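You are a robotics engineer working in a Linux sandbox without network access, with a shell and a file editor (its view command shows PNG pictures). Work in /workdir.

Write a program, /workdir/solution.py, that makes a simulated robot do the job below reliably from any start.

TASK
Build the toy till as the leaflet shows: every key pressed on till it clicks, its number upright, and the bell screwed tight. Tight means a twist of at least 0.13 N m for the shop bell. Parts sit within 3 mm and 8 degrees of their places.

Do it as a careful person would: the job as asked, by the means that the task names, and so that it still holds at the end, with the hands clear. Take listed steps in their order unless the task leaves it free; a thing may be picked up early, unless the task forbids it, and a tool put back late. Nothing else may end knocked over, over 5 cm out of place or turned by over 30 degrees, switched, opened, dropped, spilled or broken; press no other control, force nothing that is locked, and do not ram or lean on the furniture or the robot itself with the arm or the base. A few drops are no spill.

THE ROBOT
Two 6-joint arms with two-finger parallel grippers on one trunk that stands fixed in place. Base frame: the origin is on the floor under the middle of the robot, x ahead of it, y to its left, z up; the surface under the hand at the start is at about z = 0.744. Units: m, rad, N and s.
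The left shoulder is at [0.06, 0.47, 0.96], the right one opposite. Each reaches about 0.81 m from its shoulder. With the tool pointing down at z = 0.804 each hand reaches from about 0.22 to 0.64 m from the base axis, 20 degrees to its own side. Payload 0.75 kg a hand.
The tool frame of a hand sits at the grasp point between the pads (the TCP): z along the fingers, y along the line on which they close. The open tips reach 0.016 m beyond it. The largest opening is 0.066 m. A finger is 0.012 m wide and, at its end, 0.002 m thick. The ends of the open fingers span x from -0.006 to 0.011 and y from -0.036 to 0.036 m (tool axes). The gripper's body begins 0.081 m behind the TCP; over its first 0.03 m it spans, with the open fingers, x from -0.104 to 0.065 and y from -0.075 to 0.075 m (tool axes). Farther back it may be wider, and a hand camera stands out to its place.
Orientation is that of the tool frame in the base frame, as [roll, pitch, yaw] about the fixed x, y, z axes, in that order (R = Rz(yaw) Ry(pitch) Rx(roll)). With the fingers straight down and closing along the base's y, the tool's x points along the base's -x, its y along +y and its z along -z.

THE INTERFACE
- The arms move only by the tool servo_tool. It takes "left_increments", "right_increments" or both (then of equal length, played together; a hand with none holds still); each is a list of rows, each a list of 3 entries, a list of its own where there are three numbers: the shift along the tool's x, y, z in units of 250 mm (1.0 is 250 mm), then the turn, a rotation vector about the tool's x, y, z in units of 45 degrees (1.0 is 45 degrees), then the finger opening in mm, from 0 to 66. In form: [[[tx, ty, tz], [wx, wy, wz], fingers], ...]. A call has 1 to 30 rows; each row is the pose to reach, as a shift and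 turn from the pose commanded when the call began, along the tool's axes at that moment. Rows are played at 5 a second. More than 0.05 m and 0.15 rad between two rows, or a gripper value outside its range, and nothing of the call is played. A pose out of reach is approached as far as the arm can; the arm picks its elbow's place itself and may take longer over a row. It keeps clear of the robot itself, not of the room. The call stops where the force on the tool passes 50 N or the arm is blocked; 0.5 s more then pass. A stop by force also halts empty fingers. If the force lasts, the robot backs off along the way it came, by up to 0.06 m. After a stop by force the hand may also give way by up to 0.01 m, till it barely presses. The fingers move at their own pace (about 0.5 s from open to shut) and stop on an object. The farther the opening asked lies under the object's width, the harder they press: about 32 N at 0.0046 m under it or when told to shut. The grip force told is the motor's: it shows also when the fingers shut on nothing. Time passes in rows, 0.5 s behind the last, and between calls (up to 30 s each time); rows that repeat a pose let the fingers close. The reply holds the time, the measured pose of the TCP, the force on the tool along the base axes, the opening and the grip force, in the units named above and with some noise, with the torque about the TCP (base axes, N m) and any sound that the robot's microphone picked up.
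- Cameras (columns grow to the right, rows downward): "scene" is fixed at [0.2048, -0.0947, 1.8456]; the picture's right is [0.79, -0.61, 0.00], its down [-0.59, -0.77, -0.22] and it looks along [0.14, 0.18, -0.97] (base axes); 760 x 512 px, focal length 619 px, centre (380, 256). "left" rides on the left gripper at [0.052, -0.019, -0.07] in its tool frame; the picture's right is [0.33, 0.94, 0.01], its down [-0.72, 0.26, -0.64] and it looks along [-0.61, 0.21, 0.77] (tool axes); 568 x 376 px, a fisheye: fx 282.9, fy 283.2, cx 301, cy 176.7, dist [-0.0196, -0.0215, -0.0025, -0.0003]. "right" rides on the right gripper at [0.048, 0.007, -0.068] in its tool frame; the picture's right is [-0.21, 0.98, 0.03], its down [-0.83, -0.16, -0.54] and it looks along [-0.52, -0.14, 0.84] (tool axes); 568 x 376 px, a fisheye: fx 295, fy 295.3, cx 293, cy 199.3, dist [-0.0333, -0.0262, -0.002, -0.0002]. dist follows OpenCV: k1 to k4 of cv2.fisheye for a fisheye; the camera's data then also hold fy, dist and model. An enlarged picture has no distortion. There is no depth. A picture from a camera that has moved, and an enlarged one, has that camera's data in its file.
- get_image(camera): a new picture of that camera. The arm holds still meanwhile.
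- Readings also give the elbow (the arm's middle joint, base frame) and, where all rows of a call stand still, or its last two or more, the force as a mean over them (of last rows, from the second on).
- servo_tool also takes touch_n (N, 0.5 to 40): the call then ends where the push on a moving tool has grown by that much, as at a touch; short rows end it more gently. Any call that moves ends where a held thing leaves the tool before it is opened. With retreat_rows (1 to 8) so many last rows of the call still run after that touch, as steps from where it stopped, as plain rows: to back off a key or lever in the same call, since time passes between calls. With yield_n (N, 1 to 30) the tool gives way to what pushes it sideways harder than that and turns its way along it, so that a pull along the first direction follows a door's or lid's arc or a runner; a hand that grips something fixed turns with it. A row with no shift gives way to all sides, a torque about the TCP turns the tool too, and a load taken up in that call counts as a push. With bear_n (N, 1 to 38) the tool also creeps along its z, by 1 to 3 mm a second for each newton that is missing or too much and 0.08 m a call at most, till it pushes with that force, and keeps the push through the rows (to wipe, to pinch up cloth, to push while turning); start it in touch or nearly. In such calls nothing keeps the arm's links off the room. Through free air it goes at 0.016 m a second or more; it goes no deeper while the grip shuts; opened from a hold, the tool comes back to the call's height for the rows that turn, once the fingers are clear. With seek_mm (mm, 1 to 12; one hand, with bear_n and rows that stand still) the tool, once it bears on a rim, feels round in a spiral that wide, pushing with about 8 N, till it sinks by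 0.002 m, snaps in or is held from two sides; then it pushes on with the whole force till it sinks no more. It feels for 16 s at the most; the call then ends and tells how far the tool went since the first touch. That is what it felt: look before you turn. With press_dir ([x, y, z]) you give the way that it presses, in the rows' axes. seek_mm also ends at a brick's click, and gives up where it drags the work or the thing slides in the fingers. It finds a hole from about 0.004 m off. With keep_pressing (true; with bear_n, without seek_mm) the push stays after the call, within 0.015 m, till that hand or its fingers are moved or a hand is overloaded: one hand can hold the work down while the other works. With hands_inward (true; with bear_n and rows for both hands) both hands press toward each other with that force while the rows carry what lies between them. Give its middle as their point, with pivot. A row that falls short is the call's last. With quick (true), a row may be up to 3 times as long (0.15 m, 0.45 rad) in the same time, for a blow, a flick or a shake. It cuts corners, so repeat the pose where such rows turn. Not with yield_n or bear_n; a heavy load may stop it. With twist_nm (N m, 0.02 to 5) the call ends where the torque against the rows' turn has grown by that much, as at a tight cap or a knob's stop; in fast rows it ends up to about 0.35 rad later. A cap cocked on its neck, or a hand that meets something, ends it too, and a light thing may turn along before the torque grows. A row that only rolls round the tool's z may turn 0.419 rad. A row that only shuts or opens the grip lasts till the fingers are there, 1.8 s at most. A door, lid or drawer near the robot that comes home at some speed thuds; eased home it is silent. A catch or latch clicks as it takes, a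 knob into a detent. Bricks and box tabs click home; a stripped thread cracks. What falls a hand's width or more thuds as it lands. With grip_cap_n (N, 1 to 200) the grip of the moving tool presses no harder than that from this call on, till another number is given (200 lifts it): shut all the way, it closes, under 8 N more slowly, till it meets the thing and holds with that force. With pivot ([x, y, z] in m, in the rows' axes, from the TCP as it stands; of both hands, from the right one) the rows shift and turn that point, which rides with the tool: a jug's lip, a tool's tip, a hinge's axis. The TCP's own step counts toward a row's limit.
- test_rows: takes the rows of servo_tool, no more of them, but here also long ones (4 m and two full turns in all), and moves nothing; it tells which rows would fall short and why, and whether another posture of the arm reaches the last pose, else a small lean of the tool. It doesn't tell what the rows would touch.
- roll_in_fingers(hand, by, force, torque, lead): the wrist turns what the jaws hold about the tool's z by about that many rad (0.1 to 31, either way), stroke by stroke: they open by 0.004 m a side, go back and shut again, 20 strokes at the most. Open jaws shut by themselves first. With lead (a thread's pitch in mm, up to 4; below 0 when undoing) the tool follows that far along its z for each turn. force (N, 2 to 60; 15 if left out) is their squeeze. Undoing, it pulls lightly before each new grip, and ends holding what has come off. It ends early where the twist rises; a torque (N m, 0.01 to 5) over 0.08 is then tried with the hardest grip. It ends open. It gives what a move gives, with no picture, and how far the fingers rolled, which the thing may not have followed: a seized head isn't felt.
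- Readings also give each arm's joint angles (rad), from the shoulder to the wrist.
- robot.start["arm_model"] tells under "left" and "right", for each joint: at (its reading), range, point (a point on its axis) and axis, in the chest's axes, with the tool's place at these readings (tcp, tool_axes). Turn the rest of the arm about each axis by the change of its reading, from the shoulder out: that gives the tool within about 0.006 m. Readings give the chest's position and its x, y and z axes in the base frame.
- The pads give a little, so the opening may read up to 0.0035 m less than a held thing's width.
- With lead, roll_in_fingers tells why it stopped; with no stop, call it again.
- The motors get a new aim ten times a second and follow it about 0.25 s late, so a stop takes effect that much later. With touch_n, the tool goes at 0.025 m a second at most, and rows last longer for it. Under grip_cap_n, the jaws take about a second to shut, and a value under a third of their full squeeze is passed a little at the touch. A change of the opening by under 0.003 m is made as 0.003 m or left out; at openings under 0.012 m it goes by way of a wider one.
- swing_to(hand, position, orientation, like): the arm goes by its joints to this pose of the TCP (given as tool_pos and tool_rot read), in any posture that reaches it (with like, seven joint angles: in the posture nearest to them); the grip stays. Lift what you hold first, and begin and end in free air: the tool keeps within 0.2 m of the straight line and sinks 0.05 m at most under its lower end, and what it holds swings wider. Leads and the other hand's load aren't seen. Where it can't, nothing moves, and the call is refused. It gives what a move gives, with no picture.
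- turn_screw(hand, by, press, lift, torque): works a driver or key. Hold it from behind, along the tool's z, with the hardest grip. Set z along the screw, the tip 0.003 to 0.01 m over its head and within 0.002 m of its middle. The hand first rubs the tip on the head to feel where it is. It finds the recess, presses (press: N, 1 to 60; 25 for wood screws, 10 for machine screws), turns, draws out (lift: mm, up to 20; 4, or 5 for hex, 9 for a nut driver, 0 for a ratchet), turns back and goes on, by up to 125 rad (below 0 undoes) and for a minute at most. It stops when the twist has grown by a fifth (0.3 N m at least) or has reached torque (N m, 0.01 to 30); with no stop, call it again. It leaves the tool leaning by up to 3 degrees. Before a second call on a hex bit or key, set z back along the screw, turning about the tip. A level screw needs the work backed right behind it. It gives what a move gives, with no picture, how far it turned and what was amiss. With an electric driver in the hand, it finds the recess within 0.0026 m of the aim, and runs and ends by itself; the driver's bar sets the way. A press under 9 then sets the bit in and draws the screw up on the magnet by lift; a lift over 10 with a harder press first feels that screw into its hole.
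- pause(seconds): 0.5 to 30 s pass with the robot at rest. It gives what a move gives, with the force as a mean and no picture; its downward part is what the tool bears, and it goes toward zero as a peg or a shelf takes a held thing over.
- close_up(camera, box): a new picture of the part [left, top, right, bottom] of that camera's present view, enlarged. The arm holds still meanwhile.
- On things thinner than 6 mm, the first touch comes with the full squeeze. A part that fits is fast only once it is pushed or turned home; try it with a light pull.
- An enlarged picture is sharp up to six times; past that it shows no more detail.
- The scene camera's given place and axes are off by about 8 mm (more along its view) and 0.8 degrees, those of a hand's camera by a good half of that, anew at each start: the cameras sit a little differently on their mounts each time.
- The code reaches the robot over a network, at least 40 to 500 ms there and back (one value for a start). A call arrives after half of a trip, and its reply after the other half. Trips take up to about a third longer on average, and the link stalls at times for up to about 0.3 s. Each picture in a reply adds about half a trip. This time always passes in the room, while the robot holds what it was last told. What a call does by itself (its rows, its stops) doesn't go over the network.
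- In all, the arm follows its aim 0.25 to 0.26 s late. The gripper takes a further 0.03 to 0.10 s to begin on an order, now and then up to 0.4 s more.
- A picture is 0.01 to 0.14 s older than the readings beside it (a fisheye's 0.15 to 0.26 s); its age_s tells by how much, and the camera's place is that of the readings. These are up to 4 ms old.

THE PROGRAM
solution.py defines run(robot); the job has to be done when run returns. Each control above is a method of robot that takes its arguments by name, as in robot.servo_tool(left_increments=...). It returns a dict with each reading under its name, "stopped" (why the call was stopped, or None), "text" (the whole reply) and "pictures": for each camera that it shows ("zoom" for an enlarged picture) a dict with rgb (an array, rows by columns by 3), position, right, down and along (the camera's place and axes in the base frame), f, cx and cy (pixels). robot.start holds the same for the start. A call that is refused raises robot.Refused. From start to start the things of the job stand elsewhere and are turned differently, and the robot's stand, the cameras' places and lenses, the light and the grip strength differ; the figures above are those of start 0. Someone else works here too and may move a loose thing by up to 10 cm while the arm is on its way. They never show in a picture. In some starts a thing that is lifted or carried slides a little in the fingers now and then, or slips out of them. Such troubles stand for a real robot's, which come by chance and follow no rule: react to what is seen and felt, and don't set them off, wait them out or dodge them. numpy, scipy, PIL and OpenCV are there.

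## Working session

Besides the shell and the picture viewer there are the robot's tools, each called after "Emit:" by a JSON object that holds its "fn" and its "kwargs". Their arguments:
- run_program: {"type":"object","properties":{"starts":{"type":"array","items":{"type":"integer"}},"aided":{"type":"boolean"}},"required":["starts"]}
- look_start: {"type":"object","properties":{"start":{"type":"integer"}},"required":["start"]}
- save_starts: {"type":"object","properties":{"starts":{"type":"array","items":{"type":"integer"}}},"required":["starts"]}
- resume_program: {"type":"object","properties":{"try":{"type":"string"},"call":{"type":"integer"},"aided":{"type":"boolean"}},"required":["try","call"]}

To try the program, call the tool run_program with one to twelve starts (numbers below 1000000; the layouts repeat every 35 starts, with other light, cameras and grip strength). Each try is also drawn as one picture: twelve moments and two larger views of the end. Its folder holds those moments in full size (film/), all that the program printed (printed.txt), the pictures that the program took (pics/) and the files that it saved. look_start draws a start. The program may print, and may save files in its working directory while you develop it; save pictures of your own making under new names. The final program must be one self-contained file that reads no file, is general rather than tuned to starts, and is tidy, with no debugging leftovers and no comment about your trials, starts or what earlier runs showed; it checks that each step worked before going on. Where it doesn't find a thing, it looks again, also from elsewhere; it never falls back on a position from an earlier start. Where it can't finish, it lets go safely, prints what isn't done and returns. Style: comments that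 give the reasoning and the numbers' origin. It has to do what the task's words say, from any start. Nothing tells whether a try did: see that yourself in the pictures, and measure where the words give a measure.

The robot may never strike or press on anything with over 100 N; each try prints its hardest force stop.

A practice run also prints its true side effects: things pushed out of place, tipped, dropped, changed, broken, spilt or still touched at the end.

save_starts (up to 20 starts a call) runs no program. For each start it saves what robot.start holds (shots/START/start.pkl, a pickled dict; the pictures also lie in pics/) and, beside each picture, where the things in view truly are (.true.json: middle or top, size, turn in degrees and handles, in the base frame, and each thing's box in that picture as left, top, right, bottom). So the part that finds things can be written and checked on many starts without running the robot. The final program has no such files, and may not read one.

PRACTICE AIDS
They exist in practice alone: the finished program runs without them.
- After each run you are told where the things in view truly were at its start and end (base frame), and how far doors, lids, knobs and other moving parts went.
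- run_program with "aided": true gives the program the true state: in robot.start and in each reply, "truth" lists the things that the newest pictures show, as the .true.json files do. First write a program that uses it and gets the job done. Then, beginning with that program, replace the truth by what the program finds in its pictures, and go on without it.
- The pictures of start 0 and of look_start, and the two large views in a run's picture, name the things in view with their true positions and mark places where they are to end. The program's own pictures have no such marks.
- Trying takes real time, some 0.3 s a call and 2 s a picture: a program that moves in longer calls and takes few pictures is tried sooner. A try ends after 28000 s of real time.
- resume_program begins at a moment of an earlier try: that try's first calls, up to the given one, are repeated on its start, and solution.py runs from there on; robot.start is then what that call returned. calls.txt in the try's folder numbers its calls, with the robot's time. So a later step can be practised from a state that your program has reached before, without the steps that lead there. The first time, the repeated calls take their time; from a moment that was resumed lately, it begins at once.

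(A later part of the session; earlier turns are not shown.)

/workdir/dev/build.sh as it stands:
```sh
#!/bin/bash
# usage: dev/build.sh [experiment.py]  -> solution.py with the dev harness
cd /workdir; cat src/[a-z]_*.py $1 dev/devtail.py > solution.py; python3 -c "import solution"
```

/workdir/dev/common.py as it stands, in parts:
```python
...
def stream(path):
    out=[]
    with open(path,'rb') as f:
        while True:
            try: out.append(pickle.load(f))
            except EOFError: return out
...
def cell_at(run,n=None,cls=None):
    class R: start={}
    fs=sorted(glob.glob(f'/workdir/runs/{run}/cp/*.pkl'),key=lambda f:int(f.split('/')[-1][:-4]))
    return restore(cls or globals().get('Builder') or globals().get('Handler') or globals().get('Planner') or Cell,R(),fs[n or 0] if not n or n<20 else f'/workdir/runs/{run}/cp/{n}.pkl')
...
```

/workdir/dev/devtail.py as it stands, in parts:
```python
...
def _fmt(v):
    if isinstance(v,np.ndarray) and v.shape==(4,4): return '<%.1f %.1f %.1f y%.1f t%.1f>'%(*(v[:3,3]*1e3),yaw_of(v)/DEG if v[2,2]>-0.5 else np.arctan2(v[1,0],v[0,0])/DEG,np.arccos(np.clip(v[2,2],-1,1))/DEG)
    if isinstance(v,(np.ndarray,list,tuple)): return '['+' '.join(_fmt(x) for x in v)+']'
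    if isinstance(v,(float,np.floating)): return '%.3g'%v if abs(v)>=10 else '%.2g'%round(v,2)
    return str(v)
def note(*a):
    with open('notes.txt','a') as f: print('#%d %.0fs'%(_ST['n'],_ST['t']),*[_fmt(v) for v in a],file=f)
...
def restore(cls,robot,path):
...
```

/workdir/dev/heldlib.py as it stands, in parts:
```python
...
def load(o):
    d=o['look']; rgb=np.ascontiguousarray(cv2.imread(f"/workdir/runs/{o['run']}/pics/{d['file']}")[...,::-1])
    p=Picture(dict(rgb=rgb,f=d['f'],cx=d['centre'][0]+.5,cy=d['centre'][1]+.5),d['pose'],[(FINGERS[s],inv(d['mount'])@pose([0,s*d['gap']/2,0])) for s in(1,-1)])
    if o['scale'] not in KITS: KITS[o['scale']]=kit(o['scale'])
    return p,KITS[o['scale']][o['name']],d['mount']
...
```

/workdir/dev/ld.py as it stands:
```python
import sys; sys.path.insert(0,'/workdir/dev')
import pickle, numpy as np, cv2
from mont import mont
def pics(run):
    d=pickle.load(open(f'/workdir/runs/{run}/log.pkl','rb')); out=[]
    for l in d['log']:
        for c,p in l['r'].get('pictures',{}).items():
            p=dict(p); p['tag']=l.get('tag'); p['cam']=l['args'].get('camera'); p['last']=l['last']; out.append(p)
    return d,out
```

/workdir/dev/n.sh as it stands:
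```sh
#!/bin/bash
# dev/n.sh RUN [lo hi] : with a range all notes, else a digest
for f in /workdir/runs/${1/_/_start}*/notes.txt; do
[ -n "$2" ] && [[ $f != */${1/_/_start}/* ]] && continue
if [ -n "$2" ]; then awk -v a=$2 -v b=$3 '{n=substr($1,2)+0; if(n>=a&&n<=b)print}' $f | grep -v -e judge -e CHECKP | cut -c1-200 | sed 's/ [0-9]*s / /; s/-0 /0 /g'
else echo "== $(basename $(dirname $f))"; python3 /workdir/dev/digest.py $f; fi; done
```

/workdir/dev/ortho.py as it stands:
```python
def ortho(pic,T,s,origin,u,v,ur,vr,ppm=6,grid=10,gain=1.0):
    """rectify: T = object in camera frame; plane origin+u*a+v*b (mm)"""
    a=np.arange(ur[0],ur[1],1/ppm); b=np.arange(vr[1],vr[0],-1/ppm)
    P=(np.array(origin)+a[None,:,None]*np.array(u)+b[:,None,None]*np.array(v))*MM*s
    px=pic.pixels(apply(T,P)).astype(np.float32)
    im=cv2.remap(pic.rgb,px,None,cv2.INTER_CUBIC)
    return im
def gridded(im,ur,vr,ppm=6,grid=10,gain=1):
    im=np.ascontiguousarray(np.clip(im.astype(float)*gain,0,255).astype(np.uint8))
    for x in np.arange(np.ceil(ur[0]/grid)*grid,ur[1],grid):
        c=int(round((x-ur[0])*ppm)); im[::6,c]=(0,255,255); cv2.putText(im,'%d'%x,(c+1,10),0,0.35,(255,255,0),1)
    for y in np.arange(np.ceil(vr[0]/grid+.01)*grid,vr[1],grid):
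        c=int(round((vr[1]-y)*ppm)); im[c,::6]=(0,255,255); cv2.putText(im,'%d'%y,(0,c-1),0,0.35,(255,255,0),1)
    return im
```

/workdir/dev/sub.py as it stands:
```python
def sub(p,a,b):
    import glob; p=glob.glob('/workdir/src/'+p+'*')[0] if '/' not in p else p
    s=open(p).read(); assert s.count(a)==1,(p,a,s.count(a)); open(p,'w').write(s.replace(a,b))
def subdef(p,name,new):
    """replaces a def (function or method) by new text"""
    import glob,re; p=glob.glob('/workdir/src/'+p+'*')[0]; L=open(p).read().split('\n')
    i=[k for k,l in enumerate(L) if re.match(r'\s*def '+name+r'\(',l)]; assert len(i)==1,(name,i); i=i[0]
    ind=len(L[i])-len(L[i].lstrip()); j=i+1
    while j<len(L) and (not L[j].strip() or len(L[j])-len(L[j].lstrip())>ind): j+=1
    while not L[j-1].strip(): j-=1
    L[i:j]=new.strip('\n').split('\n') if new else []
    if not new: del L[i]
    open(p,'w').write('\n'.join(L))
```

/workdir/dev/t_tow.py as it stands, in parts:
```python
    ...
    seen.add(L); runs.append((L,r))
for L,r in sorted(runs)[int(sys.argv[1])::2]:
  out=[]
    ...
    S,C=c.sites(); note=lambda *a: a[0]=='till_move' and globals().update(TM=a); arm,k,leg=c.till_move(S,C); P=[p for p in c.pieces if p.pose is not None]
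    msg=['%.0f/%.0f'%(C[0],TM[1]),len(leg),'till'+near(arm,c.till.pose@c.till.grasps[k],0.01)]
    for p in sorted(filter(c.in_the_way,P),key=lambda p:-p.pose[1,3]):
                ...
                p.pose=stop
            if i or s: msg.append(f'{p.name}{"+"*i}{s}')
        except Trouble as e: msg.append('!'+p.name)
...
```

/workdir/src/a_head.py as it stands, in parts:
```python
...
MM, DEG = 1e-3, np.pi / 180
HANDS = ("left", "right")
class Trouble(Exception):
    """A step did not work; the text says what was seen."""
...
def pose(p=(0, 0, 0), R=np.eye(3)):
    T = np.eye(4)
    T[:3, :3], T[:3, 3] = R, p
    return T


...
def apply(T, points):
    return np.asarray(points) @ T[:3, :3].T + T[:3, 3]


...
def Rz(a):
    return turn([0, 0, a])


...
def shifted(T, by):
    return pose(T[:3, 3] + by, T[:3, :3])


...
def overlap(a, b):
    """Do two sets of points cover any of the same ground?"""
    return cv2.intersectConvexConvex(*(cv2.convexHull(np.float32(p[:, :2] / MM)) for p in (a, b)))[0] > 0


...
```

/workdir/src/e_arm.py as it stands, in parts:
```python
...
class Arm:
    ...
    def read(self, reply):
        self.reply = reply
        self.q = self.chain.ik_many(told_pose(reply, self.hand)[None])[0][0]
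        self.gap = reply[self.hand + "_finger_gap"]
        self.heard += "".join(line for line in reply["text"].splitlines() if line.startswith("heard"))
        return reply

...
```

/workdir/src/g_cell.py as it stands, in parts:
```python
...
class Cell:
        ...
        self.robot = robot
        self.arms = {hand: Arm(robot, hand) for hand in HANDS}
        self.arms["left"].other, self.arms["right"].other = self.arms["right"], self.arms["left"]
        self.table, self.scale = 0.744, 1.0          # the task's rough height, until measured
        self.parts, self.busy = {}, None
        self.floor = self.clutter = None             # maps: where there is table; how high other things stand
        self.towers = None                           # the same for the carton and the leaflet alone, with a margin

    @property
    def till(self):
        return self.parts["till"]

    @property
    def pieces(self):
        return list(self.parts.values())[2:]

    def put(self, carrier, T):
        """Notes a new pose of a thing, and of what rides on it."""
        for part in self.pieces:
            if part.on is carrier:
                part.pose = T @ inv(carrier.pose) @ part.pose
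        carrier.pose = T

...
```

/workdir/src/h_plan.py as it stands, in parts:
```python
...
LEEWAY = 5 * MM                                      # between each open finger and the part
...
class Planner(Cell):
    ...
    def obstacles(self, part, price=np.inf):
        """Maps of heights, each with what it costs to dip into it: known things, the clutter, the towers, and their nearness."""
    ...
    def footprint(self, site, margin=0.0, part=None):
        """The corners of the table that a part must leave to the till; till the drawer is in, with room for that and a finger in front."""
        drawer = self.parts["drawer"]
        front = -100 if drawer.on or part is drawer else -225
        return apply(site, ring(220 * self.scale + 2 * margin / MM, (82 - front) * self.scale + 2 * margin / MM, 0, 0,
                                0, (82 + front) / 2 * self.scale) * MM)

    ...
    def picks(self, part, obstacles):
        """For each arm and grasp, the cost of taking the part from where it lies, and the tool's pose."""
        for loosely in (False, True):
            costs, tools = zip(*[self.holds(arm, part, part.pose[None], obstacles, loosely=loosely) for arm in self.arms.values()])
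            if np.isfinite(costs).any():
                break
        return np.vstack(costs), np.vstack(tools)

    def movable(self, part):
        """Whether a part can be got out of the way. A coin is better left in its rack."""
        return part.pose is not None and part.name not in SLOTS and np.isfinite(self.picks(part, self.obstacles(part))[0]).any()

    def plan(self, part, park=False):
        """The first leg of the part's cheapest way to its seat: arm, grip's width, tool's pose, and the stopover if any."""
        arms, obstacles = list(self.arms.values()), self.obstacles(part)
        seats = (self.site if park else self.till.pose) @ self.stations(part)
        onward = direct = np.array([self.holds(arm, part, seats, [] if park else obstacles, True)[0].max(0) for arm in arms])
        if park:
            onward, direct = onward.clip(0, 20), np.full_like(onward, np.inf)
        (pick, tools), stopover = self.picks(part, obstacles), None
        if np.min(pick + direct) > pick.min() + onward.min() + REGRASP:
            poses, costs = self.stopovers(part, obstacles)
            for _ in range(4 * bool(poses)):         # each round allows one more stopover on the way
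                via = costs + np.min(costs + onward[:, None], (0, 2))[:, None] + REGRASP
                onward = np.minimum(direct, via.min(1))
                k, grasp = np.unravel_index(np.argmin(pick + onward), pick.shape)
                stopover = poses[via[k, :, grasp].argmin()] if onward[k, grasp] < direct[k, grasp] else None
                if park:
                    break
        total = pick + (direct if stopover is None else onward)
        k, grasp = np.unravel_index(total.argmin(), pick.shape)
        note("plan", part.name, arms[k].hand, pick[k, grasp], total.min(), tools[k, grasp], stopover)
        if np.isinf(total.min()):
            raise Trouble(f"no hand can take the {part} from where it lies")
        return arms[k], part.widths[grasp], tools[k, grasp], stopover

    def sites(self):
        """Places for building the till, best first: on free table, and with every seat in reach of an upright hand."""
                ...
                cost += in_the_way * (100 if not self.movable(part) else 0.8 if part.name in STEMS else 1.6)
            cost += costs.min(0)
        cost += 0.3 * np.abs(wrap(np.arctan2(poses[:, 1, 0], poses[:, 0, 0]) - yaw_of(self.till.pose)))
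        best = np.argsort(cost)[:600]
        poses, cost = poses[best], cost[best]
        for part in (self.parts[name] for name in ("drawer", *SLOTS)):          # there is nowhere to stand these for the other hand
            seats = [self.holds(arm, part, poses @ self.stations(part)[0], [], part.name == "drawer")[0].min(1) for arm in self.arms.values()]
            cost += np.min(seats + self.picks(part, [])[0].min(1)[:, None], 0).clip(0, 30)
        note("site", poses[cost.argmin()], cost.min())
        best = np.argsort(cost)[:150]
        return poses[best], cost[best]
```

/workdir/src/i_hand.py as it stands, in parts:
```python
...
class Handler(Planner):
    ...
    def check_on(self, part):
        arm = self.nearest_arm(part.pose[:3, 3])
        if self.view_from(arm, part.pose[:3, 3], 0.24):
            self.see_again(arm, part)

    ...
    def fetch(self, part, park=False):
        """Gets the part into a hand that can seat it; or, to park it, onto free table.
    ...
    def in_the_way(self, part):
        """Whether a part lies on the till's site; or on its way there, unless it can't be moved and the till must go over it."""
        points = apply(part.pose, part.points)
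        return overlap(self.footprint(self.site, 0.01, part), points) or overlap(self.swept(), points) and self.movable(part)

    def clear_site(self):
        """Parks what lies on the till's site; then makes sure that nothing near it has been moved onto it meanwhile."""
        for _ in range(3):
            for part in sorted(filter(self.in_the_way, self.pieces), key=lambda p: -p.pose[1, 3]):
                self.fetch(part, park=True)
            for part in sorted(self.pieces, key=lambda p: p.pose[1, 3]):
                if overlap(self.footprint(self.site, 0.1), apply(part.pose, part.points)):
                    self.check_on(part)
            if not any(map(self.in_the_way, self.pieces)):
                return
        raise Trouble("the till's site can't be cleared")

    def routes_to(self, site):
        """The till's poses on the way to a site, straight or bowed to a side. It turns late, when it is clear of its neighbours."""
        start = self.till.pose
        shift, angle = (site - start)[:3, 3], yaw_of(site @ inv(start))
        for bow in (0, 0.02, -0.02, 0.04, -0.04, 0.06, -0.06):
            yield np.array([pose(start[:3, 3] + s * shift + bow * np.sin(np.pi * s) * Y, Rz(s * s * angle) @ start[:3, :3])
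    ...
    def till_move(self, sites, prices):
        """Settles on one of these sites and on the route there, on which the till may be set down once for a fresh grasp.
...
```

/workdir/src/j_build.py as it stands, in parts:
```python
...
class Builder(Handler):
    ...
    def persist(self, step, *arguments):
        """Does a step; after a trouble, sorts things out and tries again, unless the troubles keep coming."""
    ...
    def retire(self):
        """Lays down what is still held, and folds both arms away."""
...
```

View /tmp/a.png

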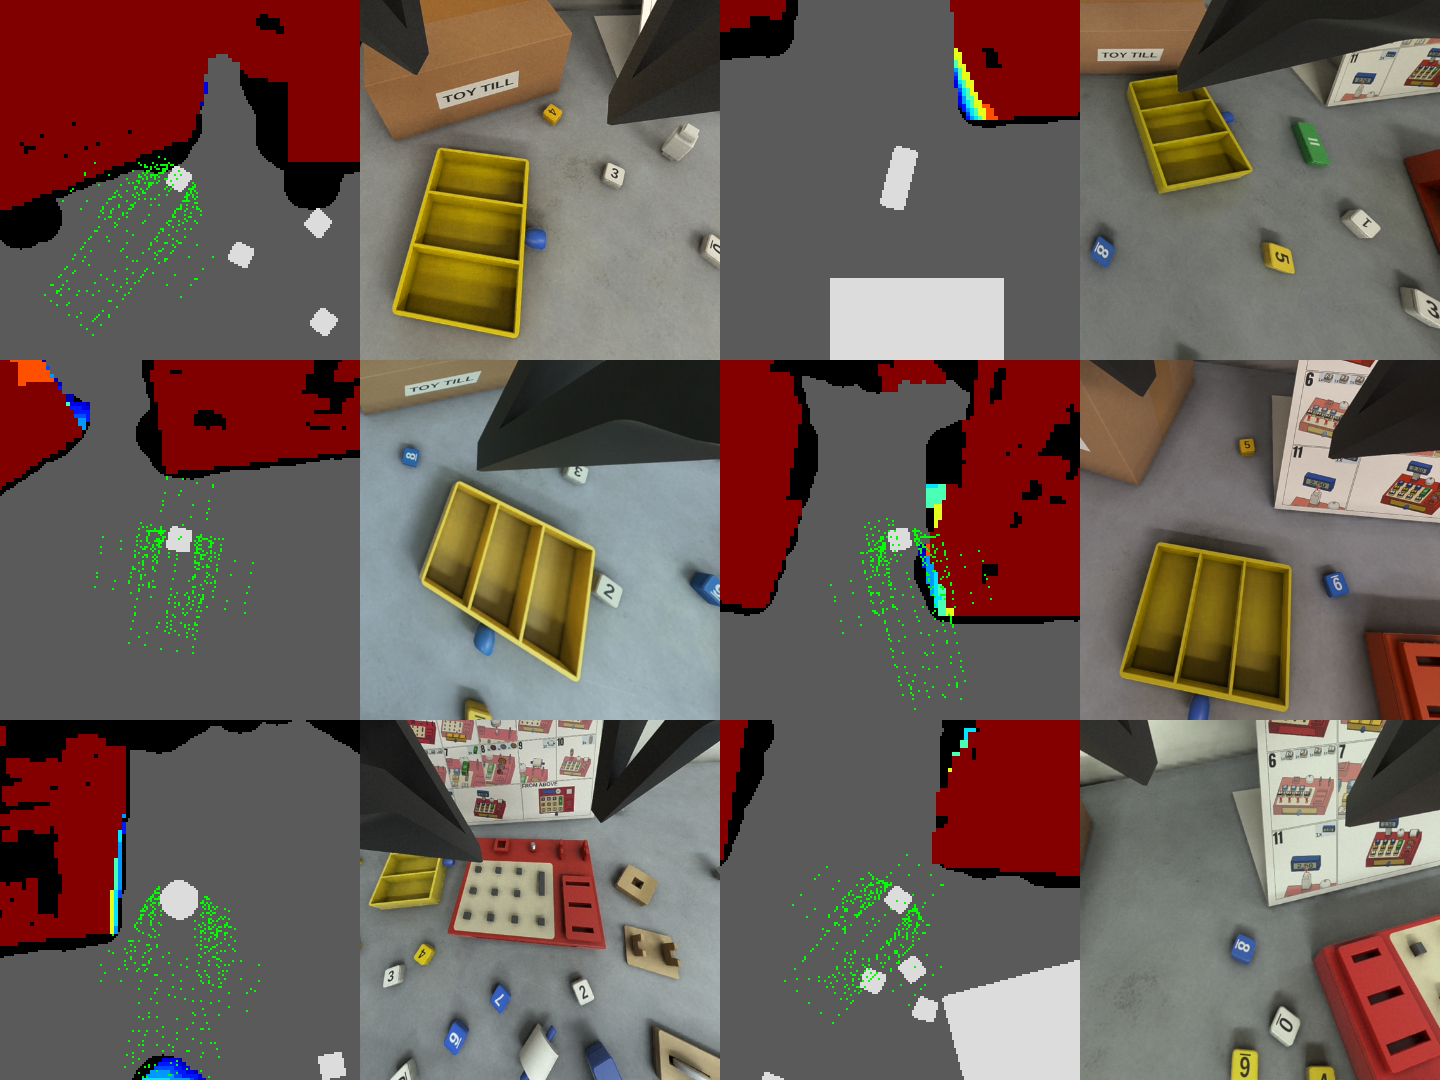

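```bash
cd /workdir && ls -d runs/*start8186 runs/*start66 runs/*start101 runs/*start136 2>/dev/null; for r in runs/*start8186 runs/*start66 runs/*start101; do echo $r; grep -E "total|till_move" $r/notes.txt | grep -v judge | cut -c1-180; done; sed -n 1,127p src/b_parts.py
```

```text
runs/040_start101
runs/048_start8186
runs/048_start8186
#118 126s identify [0.61 0.02 0.75] 0.06 total 0.79
#189 189s till_move 16.2 right <27.3 -2.3 71.2 y90.0 t157.5> <400.0 -0.0 738.3 y180.0 t0.0> 12
#189 189s till_move 1.3 right <27.3 -2.3 71.2 y90.0 t157.5> <400.0 -0.0 738.3 y180.0 t0.0> 12
#298 365s see_again total 0.8 [0.14 -0.11 0 0 0 0.38]
#706 1040s see_again total 0.81 [-0.04 -0.27 0 0 0 -1.2]
#873 1289s CHECKPOINT before total
#873 1289s plan total left 7.6 12.1 <610.0 27.9 757.9 y-14.1 t131.0> <340.0 180.0 746.2 y150.0 t0.0>
#877 1297s see_again total 0.87 [0.25 -0.11 0 0 0 6.5]
#881 1304s grip total 23.6 22.1 31.8
#883 1306s see_held total 0.17 23.5 [0.08 -0.16 4 0.05 -0.01 -1]
#887 1313s see_held total 0.2 23.5 [0.14 0.01 4.2 1.2 -0.11 -2]
#893 1322s plan total left 0.1 0.93 <339.2 178.6 759.2 y60.0 t172.5> None
#896 1327s see_again total 0.87 [-3.5 0.74 0 0 0 221]
#896 1327s plan total left 0.09 0.92 <342.2 176.1 759.2 y72.7 t172.5> None
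#898 1330s see_again total 0.87 [0.35 0.03 0 0 0 2.1]
#901 1335s grip total 21.1 22.1 32.1
#903 1337s see_held total 0.98 21.1 [-0.44 -0.1 1.4 -2.2 5.5 -1.2]
#903 1337s CHECKPOINT held total
#906 1341s see_held total 0.9 21.1 [0.08 -0 -0.13 -2.3 4.1 -0.12]
#910 1349s slide_in total 2 <-0.3 0.0 0.4 y0.1 t0.4>
#911 1352s slide_in total 10 <-0.2 0.3 -0.7 y0.0 t0.0>
#917 1359s proud total 0.81 <0.1 -0.1 -0.7 y-0.1 t0.0>
runs/*start66
runs/040_start101
#74 67s identify [0.36 0.48 0.75] 0.03 total 0
#75 67s identify [0.32 0.63 0.75] 0.02 total 0
#91 78s identify [0.75 0.44 0.75] 0.03 total 0
#116 91s identify [0.59 0.03 0.75] 0.02 total 0.88
#187 139s till_move 13.4 right <27.3 -2.3 71.1 y90.0 t157.5> <380.0 -0.0 739.3 y180.0 t0.0> 12
#187 139s till_move 1 right <27.3 -2.3 71.1 y90.0 t157.5> <380.0 -0.0 739.3 y180.0 t0.0> 12
#293 285s see_again total 0.71 [0.53 -1.1 0 0 0 -6.2]
#324 331s till_move 1 right <27.3 -2.3 71.1 y90.0 t157.5> <380.0 -0.0 739.3 y180.0 t0.0> 12
#326 334s see_again total 0.89 [-0.49 1.5 0 -0 -0 -3.12e+03]
#812 1022s CHECKPOINT before total
#812 1022s plan total left 3.7 7.2 <610.6 22.4 762.0 y175.7 t140.9> None
#815 1026s see_again total 0.9 [-0.23 2.2 0 0 0 -15.4]
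#818 1031s grip total 22.2 22 32.9
#820 1032s see_held total 0.37 22.2 [0.14 -0.13 0.98 -0.06 -0.2 3.4]
#820 1032s CHECKPOINT held total
#824 1037s see_held total 0.99 20.9 [1.1 0.05 6 4.2 8.2 3.1]
#828 1044s slide_in total 2 <-0.3 0.7 0.4 y0.4 t0.1>
#829 1047s slide_in total 10 <0.3 0.7 0.6 y-0.3 t0.2>
#830 1050s slide_in total 18 <0.9 0.0 -0.6 y0.2 t0.3>
#836 1055s proud total 0.89 <-0.1 0.0 -0.1 y0.2 t0.0>


# The printed signs as pen strokes: x,y in mm on the key's top, strokes parted by semicolons.
STROKES = {
    "0": "0,5 2,4 3,1 3,-1 2,-4 0,-5 -2,-4 -3,-1 -3,1 -2,4 0,5; -4,-7.3 4,-7.3",
    "1": "-2,3 0,5 0,-5; -2,-5 2,-5",
    "2": "-3,3 -2,5 1,5 3,3 2,0 -2,-3 -3,-5 3,-5",
    "3": "-3,3 -1,5 1,5 3,3 2,1 0,0 2,-1 3,-3 1,-5 -1,-5 -3,-3",
    "4": "2,-5 2,5 1,5 -3.5,-2.7 3.5,-2.7",
    "5": "2.5,5 -2,5 -3,0 0,1 2,0 3,-2 2,-4.5 0,-5 -3,-4",
    "6": "3,4 1,5 -1,5 -3,1 -3,-2 -1,-5 1,-5 3,-2 2,1 -1,1 -3,-1; -4,-7.3 4,-7.3",
    "7": "-3,5 3,5 0,-1 -1,-5",
    "8": "0,0 2,1 3,3 1,5 -1,5 -3,3 -2,1 2,-1 3,-3 1,-5 -1,-5 -3,-3 -2,-1 0,0; -4,-7.3 4,-7.3",
    "9": "-3,-4 -1,-5 1,-5 3,-1 3,2 1,5 -1,5 -3,2 -2,-1 1,-1 3,1; -4,-7.3 4,-7.3",
    "total": "-4.5,2.6 4.5,2.6; -4.5,-2.6 4.5,-2.6",
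}
X, Y, Z = np.eye(3)


def sign_image(name):
    """The sign at 2 px a mm, 18 mm square."""
    image = np.zeros((144, 144), np.float32)
    for stroke in STROKES[name].split(";"):
        points = np.array([pair.split(",") for pair in stroke.split()], float)
        cv2.polylines(image, [np.int32(points * 8 + 72)], False, 1, 10 if points[0, 1] < -7 else 16)
    return cv2.GaussianBlur(cv2.resize(image, (36, 36), interpolation=cv2.INTER_AREA), (0, 0), 0.8)


SIGNS = {name: sign_image(name) for name in STROKES}
SIGNS["socket"] = cv2.GaussianBlur(np.pad(np.ones((18, 18), np.float32), 9), (0, 0), 0.8)        # the 9 mm hole in a key's underside


def turns(axis, count, flip=None):
    """Equal turns about an axis; with flip, each also after a half turn about that other axis."""
    flips = [np.eye(3)] if flip is None else [np.eye(3), turn(flip * np.pi)]
    return np.array([pose(R=turn(axis * 2 * np.pi * k / count) @ F) for F in flips for k in range(count)])


class Part:
    """One piece of the kit: its shape, how it is held, where it belongs, and where it is.

    grips: (point, closing axis, width, how far the fingertips pass the point), in mm;
    twins: turns that leave it as good as it was; lookalikes: turns that leave its outline as it was;
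    rests: the ways it can lie, as (turn, the yaw after which that repeats), the usual one first.
    """

    def __init__(self, name, colour, scale, solids, place, grips, rests, twins=turns(Z, 1), lookalikes=turns(Z, 1)):
        self.name, self.colour, self.scale = name, colour, scale
        self.solids = [solid.resized(scale) for solid in solids]
        self.points = np.vstack([solid.points for solid in self.solids])
        self.points = self.points[ConvexHull(self.points).vertices]
        self.middle = (self.points.min(0) + self.points.max(0)) / 2
        self.radius = norm(self.points - self.middle).max()
        self.place = pose(np.array(place) * MM * scale)
        self.twins, self.lookalikes = twins, lookalikes
        # A grasp is the tool's pose in the part's frame: each grip from every side, but no two that twins make alike.
        self.grasps, self.widths = np.zeros((0, 4, 4)), []
        for (point, axis, width, beyond), way, angle in itertools.product(grips, (1, -1), np.arange(0, 360, 7.5)):
            R = turn(axis * angle * DEG) @ np.c_[np.cross(way * axis, -Z if axis[2] == 0 else Y), way * axis, -Z if axis[2] == 0 else Y]
            tip = FINGERTIP * [name != "bell", 1, 1]             # the bell has to turn on the wrist's own axis
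            grasp = pose((point + R[:, 2] * beyond) * MM * scale - R @ tip, R)
            if not np.any(np.abs((twins @ grasp)[:, None] - self.grasps).max((2, 3)) < 1e-6):
                self.grasps, self.widths = np.r_[self.grasps, [grasp]], np.r_[self.widths, width * MM * scale]
        self.rests = [(pose([0, 0, -(self.points @ R[2]).min()], R), period * DEG) for R, period in rests]
        self.done = self.clicked = False
        self.tried = []                              # the tool's poses at failed attempts; the next had better come from another side
        self.lose()

    def lose(self):
        """pose: where it is; score: how good that sighting was; on: the rack or the till, if it rides on one."""
        self.pose, self.score, self.on = None, 0.0, None

    def __str__(self):
        return f"key {self.name}" if self.name in STEMS else f"{self.name} coin" if self.name in SLOTS else self.name


def kit(scale):
    """The till, the rack in which the coins come, and then the pieces in the leaflet's order."""
    level, on_side, on_end = np.eye(3), Rx(90 * DEG), Ry(90 * DEG)
    parts = [Part("till", "red", scale, TILL, (0, 0, 0),
                  [((*STEMS[name], 55), axis, 8.75, 3) for name, axis in (("total", X), ("9", X), ("9", Y), ("6", X), ("6", Y))],
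                  [(level, 360)]),
             Part("rack", "wood", scale, [block("wood", 151.3, 41.4, 0, 13, 3, bevel=0.5)], (0, 0, 0), [], [(level, 180)])]

    shape = [block("yellow", 150, 112, 3, 34, 5.5), block("yellow", 150, 112, 2, 3, 1.5), block(None, 146, 108, 0, 2),
             lathed("blue", ((6.4, -56), (9.1, -73), (6.6, -78)), 1, (0, 0, 18))]
    shape += [block("shade", 45.5, 103.2, 34, 34.02, 0, x) for x in (-48.85, 0, 48.85)]
    grips = [((0, y, 20), X, 51.8, 4) for y in (-24, -12, 0)]                           # across both dividers
    grips += [((x, y, 22), Y, 4, 3) for x, y in ((-49, -54), (49, -54), (0, 54))]       # by the front or back wall
    grips += [((x, 0, 22), X, 3, 3) for x in (-73.3, 73.3)]                             # by a side wall
    parts.append(Part("drawer", "yellow", scale, shape, (0, -24.7, SILL), grips, [(level, 360)], lookalikes=turns(Z, 2)))

    dome = [(17 * np.cos(a), 5.5 + 9.3 * np.sin(a)) for a in np.linspace(0, 1.4, 6)]
    shape = [lathed("chrome", ((17, -7), (17, 5.5))), lathed("chrome", dome, edges=False),
             lathed("chrome", ((2.5, 14.5), (3.1, 20), (2, 21.4)), edges=False)]
    parts.append(Part("bell", "chrome", scale, shape, (*STUD, 65.4), [((0, 0, 0), Y, 34, 3.5)], [(level, 1)], turns(Z, 24)))

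    for name in [*"".join(KEY_ROWS), "total"]:
        colour = "green" if name == "total" else "blue" if name in "789" else "yellow" if name in "456" else "grey"
        shape = [block(colour, 20.85, 56.85 if name == "total" else 20.85, -7.5, 7.5, 2.85, bevel=1)]
        common = name, colour, scale, shape, (*STEMS[name], DECK + 7.5)
        if name == "total":
            parts.append(Part(*common, [((0, 0, 0), X, 21, 3.5), ((0, 0, 0), Y, 57, 3.5)], [(level, 180), (on_end, 180)],
                              turns(Z, 2), turns(Z, 2, X)))
        else:
            parts.append(Part(*common, [((0, 0, 0), axis, 21, 3.5) for axis in (X, Y)], [(level, 90), (on_side, 180)],
                              lookalikes=turns(Z, 4, X)))

    for name, colour in (("brown", "brown"), ("silver", "grey"), ("gold", "brown")):
        y, r = SLOTS[name][0], SLOTS[name][1] / 2
        shape = [lathed(colour, ((r - 0.7, -2.5), (r, -1.8), (r, 1.8), (r - 0.7, 2.5)), 1)]
        # By its faces; or, to stand a flat coin up, by its rim with the corners of fingers that lean 45 degrees.
        grips = [((0, 0, 0), Y, 5, -2.5), ((0, 4.2, 0), X, 2 * r, 5)]
        parts.append(Part(name, colour, scale, shape, (80, y, DECK + r), grips, [(on_side, 1), (level, 180)], turns(Y, 48, Z)))

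    shape = [lathed("grey", ((15.8, -16), (15.8, 16)), 0), lathed("blue", ((3, -28), (3.9, -27), (3.9, 27), (3, 28)), 0)]
    parts.append(Part("roll", "grey", scale, shape, (*FORKS, 70.6), [((0, 0, 0), Y, 31.6, 7)], [(level, 180)], turns(X, 2, Z)))

    shape = [Solid("grey", ring(19, 19, -21.4, 1), ring(22, 22, -19.9, 1.8), ring(22, 22, 17.3, 1.8), ring(19, 19, 18.8, 1)),
             block("grey", 14, 14, -33, -21.4), block("grey", 14, 14, 18.8, 33, bevel=2)]
    parts.append(Part("post", "grey", scale, shape, (*SOCKET, SOCKET_TOP + 21.4), [((0, 0, 3), Y, 22, 6)],
                      [(level, 90), (on_side, 360)], turns(Z, 4)))

    shape = [block("blue", 84, 24, -20, 20, 3, bevel=1.5)]
    parts.append(Part("display", "blue", scale, shape, (*SOCKET, SOCKET_TOP + 60.2), [((0, 0, 0), Y, 24, 3), ((0, 0, 0), Z, 40, 3)],
                      [(level, 180), (on_side, 180), (on_end, 180)], lookalikes=turns(Z, 2, X)))
    return {part.name: part for part in parts}grep: runs/*start66/notes.txt: No such file or directory
```

```bash
cd /workdir && grep -l "no hand can take" runs/0[345]*/printed.txt; cat runs/039*/printed.txt runs/04[05678]*/printed.txt runs/05*/printed.txt | grep -v -e "^bell" -e "^The till" -e "^real" | sed 's/[0-9.]\+/N/g' | cut -c1-110 | sort | uniq -c | sort -rn; cat > /tmp/t.py <<'EOF'
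exec(open('/workdir/dev/common.py').read())
c=cell_at('048_start8186',873); p=c.parts['total']; print(_fmt(p.pose),_fmt(c.till.pose))
P=p.pose; ob=c.obstacles(p)
for name in('total','7'):
  p=c.parts[name]
  for x in (0.58,0.60,0.62,0.64,0.66):
    row=''
    for yaw in range(0,180,15):
        p.pose=pose([x,0.0,P[2,3]],Rz(yaw*DEG)); row+=' %4.1f/%-4.1f'%(c.picks(p,ob)[0].min(),c.picks(p,[])[0].min())
    print(name,x,row)
import json
D=[]
for s in range(35):
    for t in json.load(open(f'/workdir/shots/{s}/pics/000_scene.true.json'))['things']:
        x,y=t['centre'][:2]; D.append((round(np.hypot(x-0.06,abs(y)-0.47),3),s,t['name'],x,y))
print(sorted([d for d in D if d[2]!='till body'])[-8:])
EOF
OMP_NUM_THREADS=1 python3 /tmp/t.py
```

```text
runs/035_start91/printed.txt
runs/041_start102/printed.txt
runs/044_start102/printed.txt
      6 the right hand can't reach that far
      6 something lies where the key N was to be set down
      5 the till could not be carried to its site
      5 the brown coin could not be taken
      5 no hand can carry the till
      4 the fingers shut to N mm on the key N
      3 the key N could not be taken
      2 the left arm was stopped: stopped in row N (left hand): the held thing left the tool; the commanded pose is no
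      1 the roll doesn't go into its seat
      1 the left arm was stopped: stopped in row N (left hand): the force on the tool passed its limit at N N (the rea
      1 the key N stands out of its place
      1 the key N is not on its stem
      1 the key N doesn't go into its seat
      1 the fingers don't get down beside the drawer
      1 the drawer sits askew in the fingers
      1 the drawer doesn't go into the till
      1 the bell doesn't go into its seat
      1 row N steps farther than a row can; nothing moved
      1 Stopped: the right hand can't reach that farN Not done: drawer, bell, key N, key N, key N, key N, key N, key N
      1 Stopped: the brown coin could not be takenN Not done: brown coin, silver coin, gold coin, roll, post, display
      1 Stopped: no hand can carry the tillN Not done: drawer, bell, key N, key N, key N, key N, key N, key N, key N, 
<616.9 17.8 746.2 y75.4 t0.0> <399.4 -6.2 738.3 y178.1 t0.2>
total 0.58   inf/3.0   inf/1.8   inf/1.5   inf/1.4   inf/1.5   inf/1.8   inf/3.0   inf/1.8   inf/1.5   inf/1.4   inf/1.5   inf/1.8 
total 0.6   inf/3.8   inf/2.3   2.4/1.8   5.8/1.8   inf/1.8   inf/2.3   inf/3.8   inf/2.3   inf/1.8   inf/1.8   inf/1.8   inf/2.3 
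total 0.62   inf/5.3   inf/3.5   inf/2.5   inf/2.6   inf/2.5   inf/3.5   inf/5.3   inf/3.5   inf/2.5   inf/2.6   inf/2.5   inf/3.5 
total 0.64   inf/inf   inf/inf   inf/inf   inf/inf   inf/inf   inf/inf   inf/inf   inf/inf   inf/inf   inf/inf   inf/inf   inf/inf 
total 0.66   inf/inf   inf/inf   inf/inf   inf/inf   inf/inf   inf/inf   inf/inf   inf/inf   inf/inf   inf/inf   inf/inf   inf/inf 
7 0.58   inf/3.0   inf/1.8   inf/1.5   inf/1.4   inf/1.5   inf/1.8   inf/3.0   inf/1.8   inf/1.5   inf/1.4   inf/1.5   inf/1.8 
7 0.6   inf/3.8   inf/2.3   2.4/1.8   5.8/1.8   inf/1.8   inf/2.3   inf/3.8   inf/2.3   2.4/1.8   5.8/1.8   inf/1.8   inf/2.3 
7 0.62   inf/5.3   inf/3.5   inf/2.5   inf/2.6   inf/2.5   inf/3.5   inf/5.3   inf/3.5   inf/2.5   inf/2.6   inf/2.5   inf/3.5 
7 0.64   inf/inf   inf/inf   inf/inf   inf/inf   inf/inf   inf/inf   inf/inf   inf/inf   inf/inf   inf/inf   inf/inf   inf/inf 
7 0.66   inf/inf   inf/inf   inf/inf   inf/inf   inf/inf   inf/inf   inf/inf   inf/inf   inf/inf   inf/inf   inf/inf   inf/inf 
[(np.float64(0.683), 33, 'number five key', 0.728, 0.328), (np.float64(0.689), 30, 'number eight key', 0.675, 0.16), (np.float64(0.694), 15, 'price display', 0.746, -0.362), (np.float64(0.705), 29, 'cash insert', 0.586, 0.0), (np.float64(0.709), 28, 'display post', 0.673, 0.114), (np.float64(0.711), 10, 'number eight key', 0.658, 0.085), (np.float64(0.711), 15, 'display post', 0.685, 0.13), (np.float64(0.712), 9, 'display post', 0.704, -0.167)]
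```

```bash
cd /workdir && cat > /tmp/e.py <<'EOF'
exec(open('/workdir/dev/sub.py').read())
sub('h_plan','''    def plan(self, part, park=False):''','''    def shielded(self, part, sites):
        """For each site, whether the till there (9 cm high with its parts, and with 1 cm to spare) bars every good grasp of a part."""
        costs, tools = self.picks(part, [(self.towers, 4.0)])
        barred, half = np.ones(len(sites), bool), self.till.points[:, :2].max(0) + 0.01
        for k, grasp in np.argwhere(costs < costs.min() + 2):
            hull = apply(tools[k, grasp], self.arms[HANDS[k]].hull(part.widths[grasp] + 2 * LEEWAY))
            low = (hull[hull[:, 2] < self.table + 0.09, :2] - sites[barred, None, :2, 3]) @ sites[barred, :2, :2]
            barred[barred] = np.all(np.abs(low) < half, 2).any(1)
        return barred

    def plan(self, part, park=False):''')
sub('h_plan','''        note("site", poses''','''        for part in self.loose:
            if not self.movable(part):
                cost += 10 * self.shielded(part, poses)
        note("site", poses''')
sub('g_cell','''    def put(self, carrier, T):''','''    @property
    def loose(self):
        """The pieces that have been found and are not yet on the till."""
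        return [part for part in self.pieces if part.pose is not None and part.on is not self.till]

    def put(self, carrier, T):''')
subdef('i_hand','clear_site','''
    def clear_site(self):
        """Parks what lies on the till's site or close behind it; then makes sure that nothing near it has been moved onto it meanwhile."""
        def behind(part):
            return self.shielded(part, self.site[None])[0] and self.movable(part)

        for again in range(3):
            for part in sorted(self.loose, key=lambda p: -p.pose[1, 3]):
                if self.in_the_way(part) or not again and behind(part):
                    self.fetch(part, park=True)
            for part in sorted(self.loose, key=lambda p: p.pose[1, 3]):
                if overlap(self.footprint(self.site, 0.1), apply(part.pose, part.points)):
                    self.check_on(part)
            if not any(map(self.in_the_way, self.loose)):
                return
        raise Trouble("the till's site can't be cleared")
''')
EOF
python3 /tmp/e.py
cat > dev/t_plan2.py <<'EOF'
src=open('/workdir/dev/t_tow.py').read(); exec(src[:src.index('for L,r in sorted')])
for L,r in sorted(runs)[int(sys.argv[1])::2]:
    c=cell_at(r); t0=time.time()
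    S,C=c.sites(); note=lambda *a: a[0]=='till_move' and globals().update(TM=a) or a[0]=='plan' and globals().update(PL=a); arm,k,leg=c.till_move(S,C); P=c.loose
    msg=['%.0f/%.0f'%(C[0],TM[1]),len(leg),_fmt(c.site)[1:-6],'%.0fs'%(time.time()-t0),'park']
    for p in sorted(P,key=lambda p:-p.pose[1,3]):
        w=c.in_the_way(p); b=c.shielded(p,c.site[None])[0]
        if w or b and c.movable(p):
            try: at=p.pose[:2,3]; p.pose=c.plan(p,True)[3]; msg.append(p.name+('' if w else '*%s(%.1f)'%(_fmt(at),PL[3])))
            except Trouble as e: msg.append('!'+p.name)
    msg+=['| still']+[p.name for p in P if c.shielded(p,c.site[None])[0]]+['|']
    c.put(c.till,c.site); c.route=[c.site]
    for p in P:
        try:
            worst=0
            for i in range(5):
                a,w,tool,stop=c.plan(p); worst=max(worst,PL[3])
                if stop is None: break
                p.pose=stop
            if i or worst>3: msg.append(f'{p.name}{"+"*i}'+'(%.0f)'%worst*int(worst>3))
        except Trouble as e: msg.append('!'+p.name)
        p.pose=c.till.pose@p.place; p.on=c.till
    print(L,*msg,flush=True)
EOF
(OMP_NUM_THREADS=1 python3 dev/t_plan2.py 0 > /tmp/t0.txt 2>&1 & OMP_NUM_THREADS=1 python3 dev/t_plan2.py 1 > /tmp/t1.txt 2>&1; wait); sort -n /tmp/t0.txt /tmp/t1.txt
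```

```text
0 8/12 13 360.0 -0.0 744.8 y-165.0 3s park 9 5 0 2 | still | bell+ 8+
1 19/21 13 420.0 -0.0 736.2 y-165.0 3s park total 1 9 2 roll bell post | still |
2 11/18 13 380.0 -0.0 740.2 y-165.0 4s park 7 0 4 2 8 3 bell | still | display+
3 13/15 13 360.0 -0.0 741.7 y180.0 3s park 9 2 6 5 3 7 total*[0.58 0.06](1.3) 0 1 | still |
4 15/21 13 400.0 -0.0 737.6 y-165.0 3s park 8 5 0 1 4 total 9 display | still | 7+
5 14/27 9 400.0 20.0 746.6 y-165.0 4s park total 6 0 5 9 display 2 | still | roll+
6 12/19 13 380.0 -0.0 741.7 y-165.0 3s park 2 3 9 total 6 0 post | still |
7 10/12 13 380.0 -0.0 735.5 y-165.0 3s park total 9 1 bell | still | 5+
8 25/39 9 420.0 -20.0 742.9 y-150.0 6s park 4 9 8 5 1 2 3 6 post | still |
9 18/25 13 420.0 -0.0 747.1 y-165.0 4s park 5 drawer 6 total 0 9 3 bell | still |
10 12/17 13 400.0 -0.0 741.5 y-165.0 4s park total 5 0 2 9 3 | still | bell+ 8(5)
11 13/24 9 360.0 20.0 735.7 y180.0 5s park total 1 4 6 7 0 8 roll | still |
12 17/20 13 420.0 -20.0 743.6 y-150.0 3s park 3 5 2 bell | still | 7+ 8+ display+
13 13/20 13 380.0 20.0 732.8 y-165.0 4s park 3 8 0 5 4 6 2 roll display | still |
14 13/28 7 380.0 -20.0 740.9 y-165.0 8s park total 0 8 6 7 1 roll | still |
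15 15/20 13 400.0 -0.0 734.5 y-150.0 4s park 9 8 1 5 | still | 4(11) display+(4)
16 13/17 13 380.0 -0.0 731.1 y-165.0 4s park 7 5 2 6 4 total 0 | still | 8+
17 14/17 13 380.0 -20.0 740.5 y-165.0 3s park 4 8 0 3 5*[0.59 0.06](2.0) 2 total | still | 9+
18 11/18 13 380.0 -40.0 739.1 y-165.0 5s park total 7 9 3 8 roll 0 | still | 5+(7)
19 14/23 13 400.0 -0.0 737.9 y-150.0 5s park 4 2 total 7 5 6 1 bell | still | display+
20 13/15 13 360.0 -20.0 747.0 y180.0 3s park 2 6 total 4 8*[0.56 0.03](0.9) 9 3 1 7 5 roll 0 | still |
21 24/47 8 420.0 20.0 729.0 y180.0 8s park 4 total 5 7 3 6 9 roll 1 bell | still | 2+
22 7/8 13 360.0 -0.0 740.3 y180.0 3s park 1 2 6 8 9 | still |
23 10/12 13 360.0 -0.0 745.1 y-165.0 3s park 6 9 5 0 3 total 7 4 1 | still |
24 13/18 13 400.0 -0.0 734.3 y-165.0 4s park 7 4 2 5 9 | still |
25 16/27 8 400.0 20.0 739.7 y-165.0 6s park 3 1 2 0 5 4 8 9 | still |
26 14/19 13 400.0 -0.0 731.6 y-165.0 4s park 3 6 total 7 1 0 8 roll | still | bell+ 9+
27 11/17 13 360.0 -40.0 729.5 y180.0 4s park 5 4 0 7 roll bell | still | 8+ 2+
28 19/23 13 400.0 20.0 729.9 y180.0 3s park 0 total 8 5 2 7 6 3 bell roll | still |
29 18/20 13 400.0 -60.0 733.6 y-165.0 3s park total 5 drawer 3 4 0 9 7 roll 2 | still | bell+(13)
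30 13/15 13 360.0 -0.0 748.4 y180.0 3s park 5 2 7 3 total roll | still | 8+ 4+ 6+ 1+
31 15/16 13 400.0 -0.0 738.3 y180.0 2s park 7 2 5 9 1 total*[0.62 0.02](2.3) 3 | still | drawer+
32 15/20 13 360.0 60.0 732.8 y180.0 3s park total 2 5 9 0 1 post | still | 3(5)
33 9/11 13 360.0 40.0 737.2 y180.0 3s park 0 2 6 total | still | 5(11)
34 11/16 13 360.0 20.0 737.7 y-165.0 4s park 1 9 7 bell post roll | still | total+
```

```bash
cd /workdir && cat > /tmp/x.py <<'EOF'


def run(robot):
    c = restore(Builder, robot, '/workdir/runs/052_start223/cp/435.pkl')
    c.site = shifted(c.site, [0.02, 0.045, 0])
    for part in c.pieces[1:7]:
        try:
            c.persist(c.fit, part)
            print('done', part.name)
        except Trouble as e:
            print('FAILED', part.name, e)
    c.retire()
EOF
dev/build.sh /tmp/x.py
```

```text
(no output)
```

Emit:
{"fn": "resume_program", "kwargs": {"try": "052_start223", "call": 435}}

```text
start 223: the program ran to its end; ended at 1335 s after 310 calls; force stops 5, the hardest at 50 N; side effects: till bench carton was pushed out of place; picture: runs/053_start223/film.png
truly, at the start (base frame, m): till body middle [0.532, -0.012, 0.776], turned 98.0 degrees; cash insert middle [0.557, 0.322, 0.752], turned -65.0 degrees; display post middle [0.619, -0.271, 0.769], turned -12.0 degrees; price display middle [0.38, -0.153, 0.756], turned -38.0 degrees; paper roll middle [0.351, -0.017, 0.751], turned 26.0 degrees; gold play coin middle [0.331, -0.272, 0.756], turned 93.0 degrees; silver play coin middle [0.336, -0.373, 0.754], turned 93.0 degrees; brown play coin middle [0.334, -0.324, 0.752], turned 93.0 degrees; number five key middle [0.259, 0.219, 0.742], turned -158.0 degrees; number seven key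 middle [0.57, 0.166, 0.742], turned -130.0 degrees; number two key middle [0.306, 0.062, 0.742], turned 40.0 degrees; number nine key middle [0.401, 0.348, 0.742], turned 16.0 degrees; number one key middle [0.254, 0.376, 0.742], turned 138.0 degrees; number zero key middle [0.424, 0.223, 0.742], turned -72.0 degrees; number eight key middle [0.293, 0.242, 0.742], turned 93.0 degrees; number three key middle [0.353, 0.286, 0.742], turned -94.0 degrees
truly, at the end (base frame, m): till body middle [0.388, 0.063, 0.776], turned -165.0 degrees; cash insert middle [0.379, 0.101, 0.759], turned -165.0 degrees; display post middle [0.619, -0.271, 0.769], turned -12.0 degrees; price display middle [0.445, -0.422, 0.756], turned -120.0 degrees; paper roll middle [0.43, -0.31, 0.751], turned 30.0 degrees; gold play coin middle [0.331, -0.272, 0.756], turned 93.0 degrees; silver play coin middle [0.336, -0.373, 0.754], turned 93.0 degrees; brown play coin middle [0.334, -0.324, 0.752], turned 93.0 degrees; number five key middle [0.432, 0.099, 0.796], turned -165.0 degrees; number seven key middle [0.479, 0.072, 0.796], turned -165.0 degrees; number two key middle [0.353, 0.389, 0.742], turned 120.0 degrees; number nine key middle [0.404, 0.052, 0.796], turned -165.0 degrees; number one key middle [0.254, 0.376, 0.742], turned 138.0 degrees; number zero key middle [0.377, 0.534, 0.742], turned 0.0 degrees; number eight key middle [0.442, 0.062, 0.796], turned -165.0 degrees; number three key middle [0.439, 0.526, 0.742], turned -120.0 degrees
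the till could not be carried to its site
bell: tightened with 0.29 N m
done bell
done 7
done 8
done 9
done 4
done 5
real 390 s, cpu 14 s, 163 MB
```

```bash
cd /workdir && dev/n.sh 053_223 435 520 | grep -v -e see_again -e steer | head -40; cat > /tmp/t.py <<'EOF'
exec(open('/workdir/dev/common.py').read())
C=stream('/workdir/runs/053_start223/calls.pkl')
idx=[i for i,c in enumerate(C) if c[3].get('stopped') and 'force on' in c[3]['stopped']]
for n,name,k,r in C[idx[0]-3:idx[-1]+4]:
    if name=='close_up': continue
    h='left' if 'left_increments' in k or k.get('hand')=='left' else 'right'
    print(n,name,h,len(k.get(h+'_increments',[])),np.array(r[h+'_tool_pos'])*1e3,r[h+'_contact_force'],r[h+'_finger_gap'],np.round(r[h+'_joint angles'][3],2),(r['stopped'] or '')[:18])
EOF
OMP_NUM_THREADS=1 python3 /tmp/t.py
```

```text
#435 till_move 0.7 left <27.8 -4.6 72.2 y-90.0 t165.0> <399.4 58.2 732.8 y-164.8 t0.1> 12
#442 see_till 0.97 [1.6 0.87 -1.4 0.36 -5.1 -0.24]
#445 grip till 9.4 9.3 32.6
#446   REPLY servo_tool [stopped in row 20 (left hand): the force on the tool passed its limit at 50 N (the readings are from after the stop); the commanded pose is now the measured one]
#447   REPLY servo_tool [stopped in row 19 (left hand): the force on the tool passed its limit at 50 N (the readings are from after the stop); the commanded pose is now the measured one]
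#448   REPLY servo_tool [stopped in row 20 (left hand): the force on the tool passed its limit at 50 N (the readings are from after the stop); the commanded pose is now the measured one]
#449   REPLY servo_tool [stopped in row 20 (left hand): the force on the tool passed its limit at 50 N (the readings are from after the stop); the commanded pose is now the measured one]
#449 TROUBLE the till could not be carried to its site 
#457 find_till_again 0.97 <380.1 33.8 733.6 y-165.0 t0.8>
#457 till_move 0.5 left <27.8 -4.6 72.2 y-90.0 t165.0> <399.4 58.2 732.8 y-164.8 t0.1> 12
#457 plan 6 left 0.09 3.2 <502.6 216.0 753.4 y119.7 t180.0> <396.0 276.0 740.8 y150.0 t0.0>
#462 grip 6 21.6 22.4 32.7
#464 see_held 6 0.99 21.6 [0.08 0.01 -0.67 3.2 0.08 0.88]
#466 see_held 6 0.99 21.6 [-0.02 0.08 0.1 3.2 0.12 1.3]
#467 set_down 0
#468 down [0.78 0.9 0.84]
#478 see_till 0.98 [0.38 0.77 -1.5 7.3 -0.54 -0.6]
#481 grip till 9.4 9.3 32.6
#488 see_till 0.94 [4.4 -7.3 -0.59 6.6 -1.4 11.3]
#488 plan bell right 0.05 1.9 <525.8 -322.9 752.8 y-169.0 t180.0> None
#497 grip bell 34.9 36.3 33.1
#501 see_till 0.96 [-0.31 0.89 0.19 8.3 -5.6 -4]
#503 see_till 0.95 [-0.14 -0.16 -0.19 -0.07 -0.12 0.18]
#507 slide_in bell 2 <0.8 0.4 -1.0 y119.9 t0.4>
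#512 see_till 0.97 [0.12 0.73 0.21 -0.73 0.24 -4.9]
#513 proud bell 0.98 <-0.1 0.4 0.3 y0.0 t2.6>
#519 see_till 0.97 [0.34 -0.41 -0.21 -6.7 9.1 5.8]
#520 proud bell 0.99 <0.0 -0.2 2.3 y-0.0 t1.4>
443 servo_tool left 1 [347.9  13.1 853.8] [3.3, -5.0, -2.1] 0.0331 1.38 
444 servo_tool left 7 [348.6  12.3 801.3] [0.9, -0.7, 2.8] 0.0331 1.41 
445 servo_tool left 2 [348.5  12.4 801.2] [1.1, -1.1, 3.6] 0.0094 1.41 
446 servo_tool left 25 [358.9  31.3 811.4] [-1.4, 1.4, -5.5] 0.0094 1.32 stopped in row 20 
447 servo_tool left 24 [353.3  31.4 805.2] [-3.7, 6.3, -4.7] 0.0094 1.34 stopped in row 19 
448 servo_tool left 25 [354.9  31.7 805.6] [-3.2, 4.9, -4.7] 0.0094 1.34 stopped in row 20 
449 servo_tool left 25 [353.6  30.4 806.1] [-3.4, 5.6, -5.2] 0.0094 1.33 stopped in row 20 
450 servo_tool left 9 [347.7  34.6 802.4] [7.2, -12.2, -2.6] 0.0094 1.53 
451 servo_tool left 2 [348.2  35.5 802.3] [-1.5, 2.4, -0.7] 0.0205 1.53 
452 servo_tool left 6 [348.4  36.1 848. ] [0.4, 0.6, -3.7] 0.0205 1.5 
```

```bash
cd /workdir && dev/build.sh
```

```text
(no output)
```

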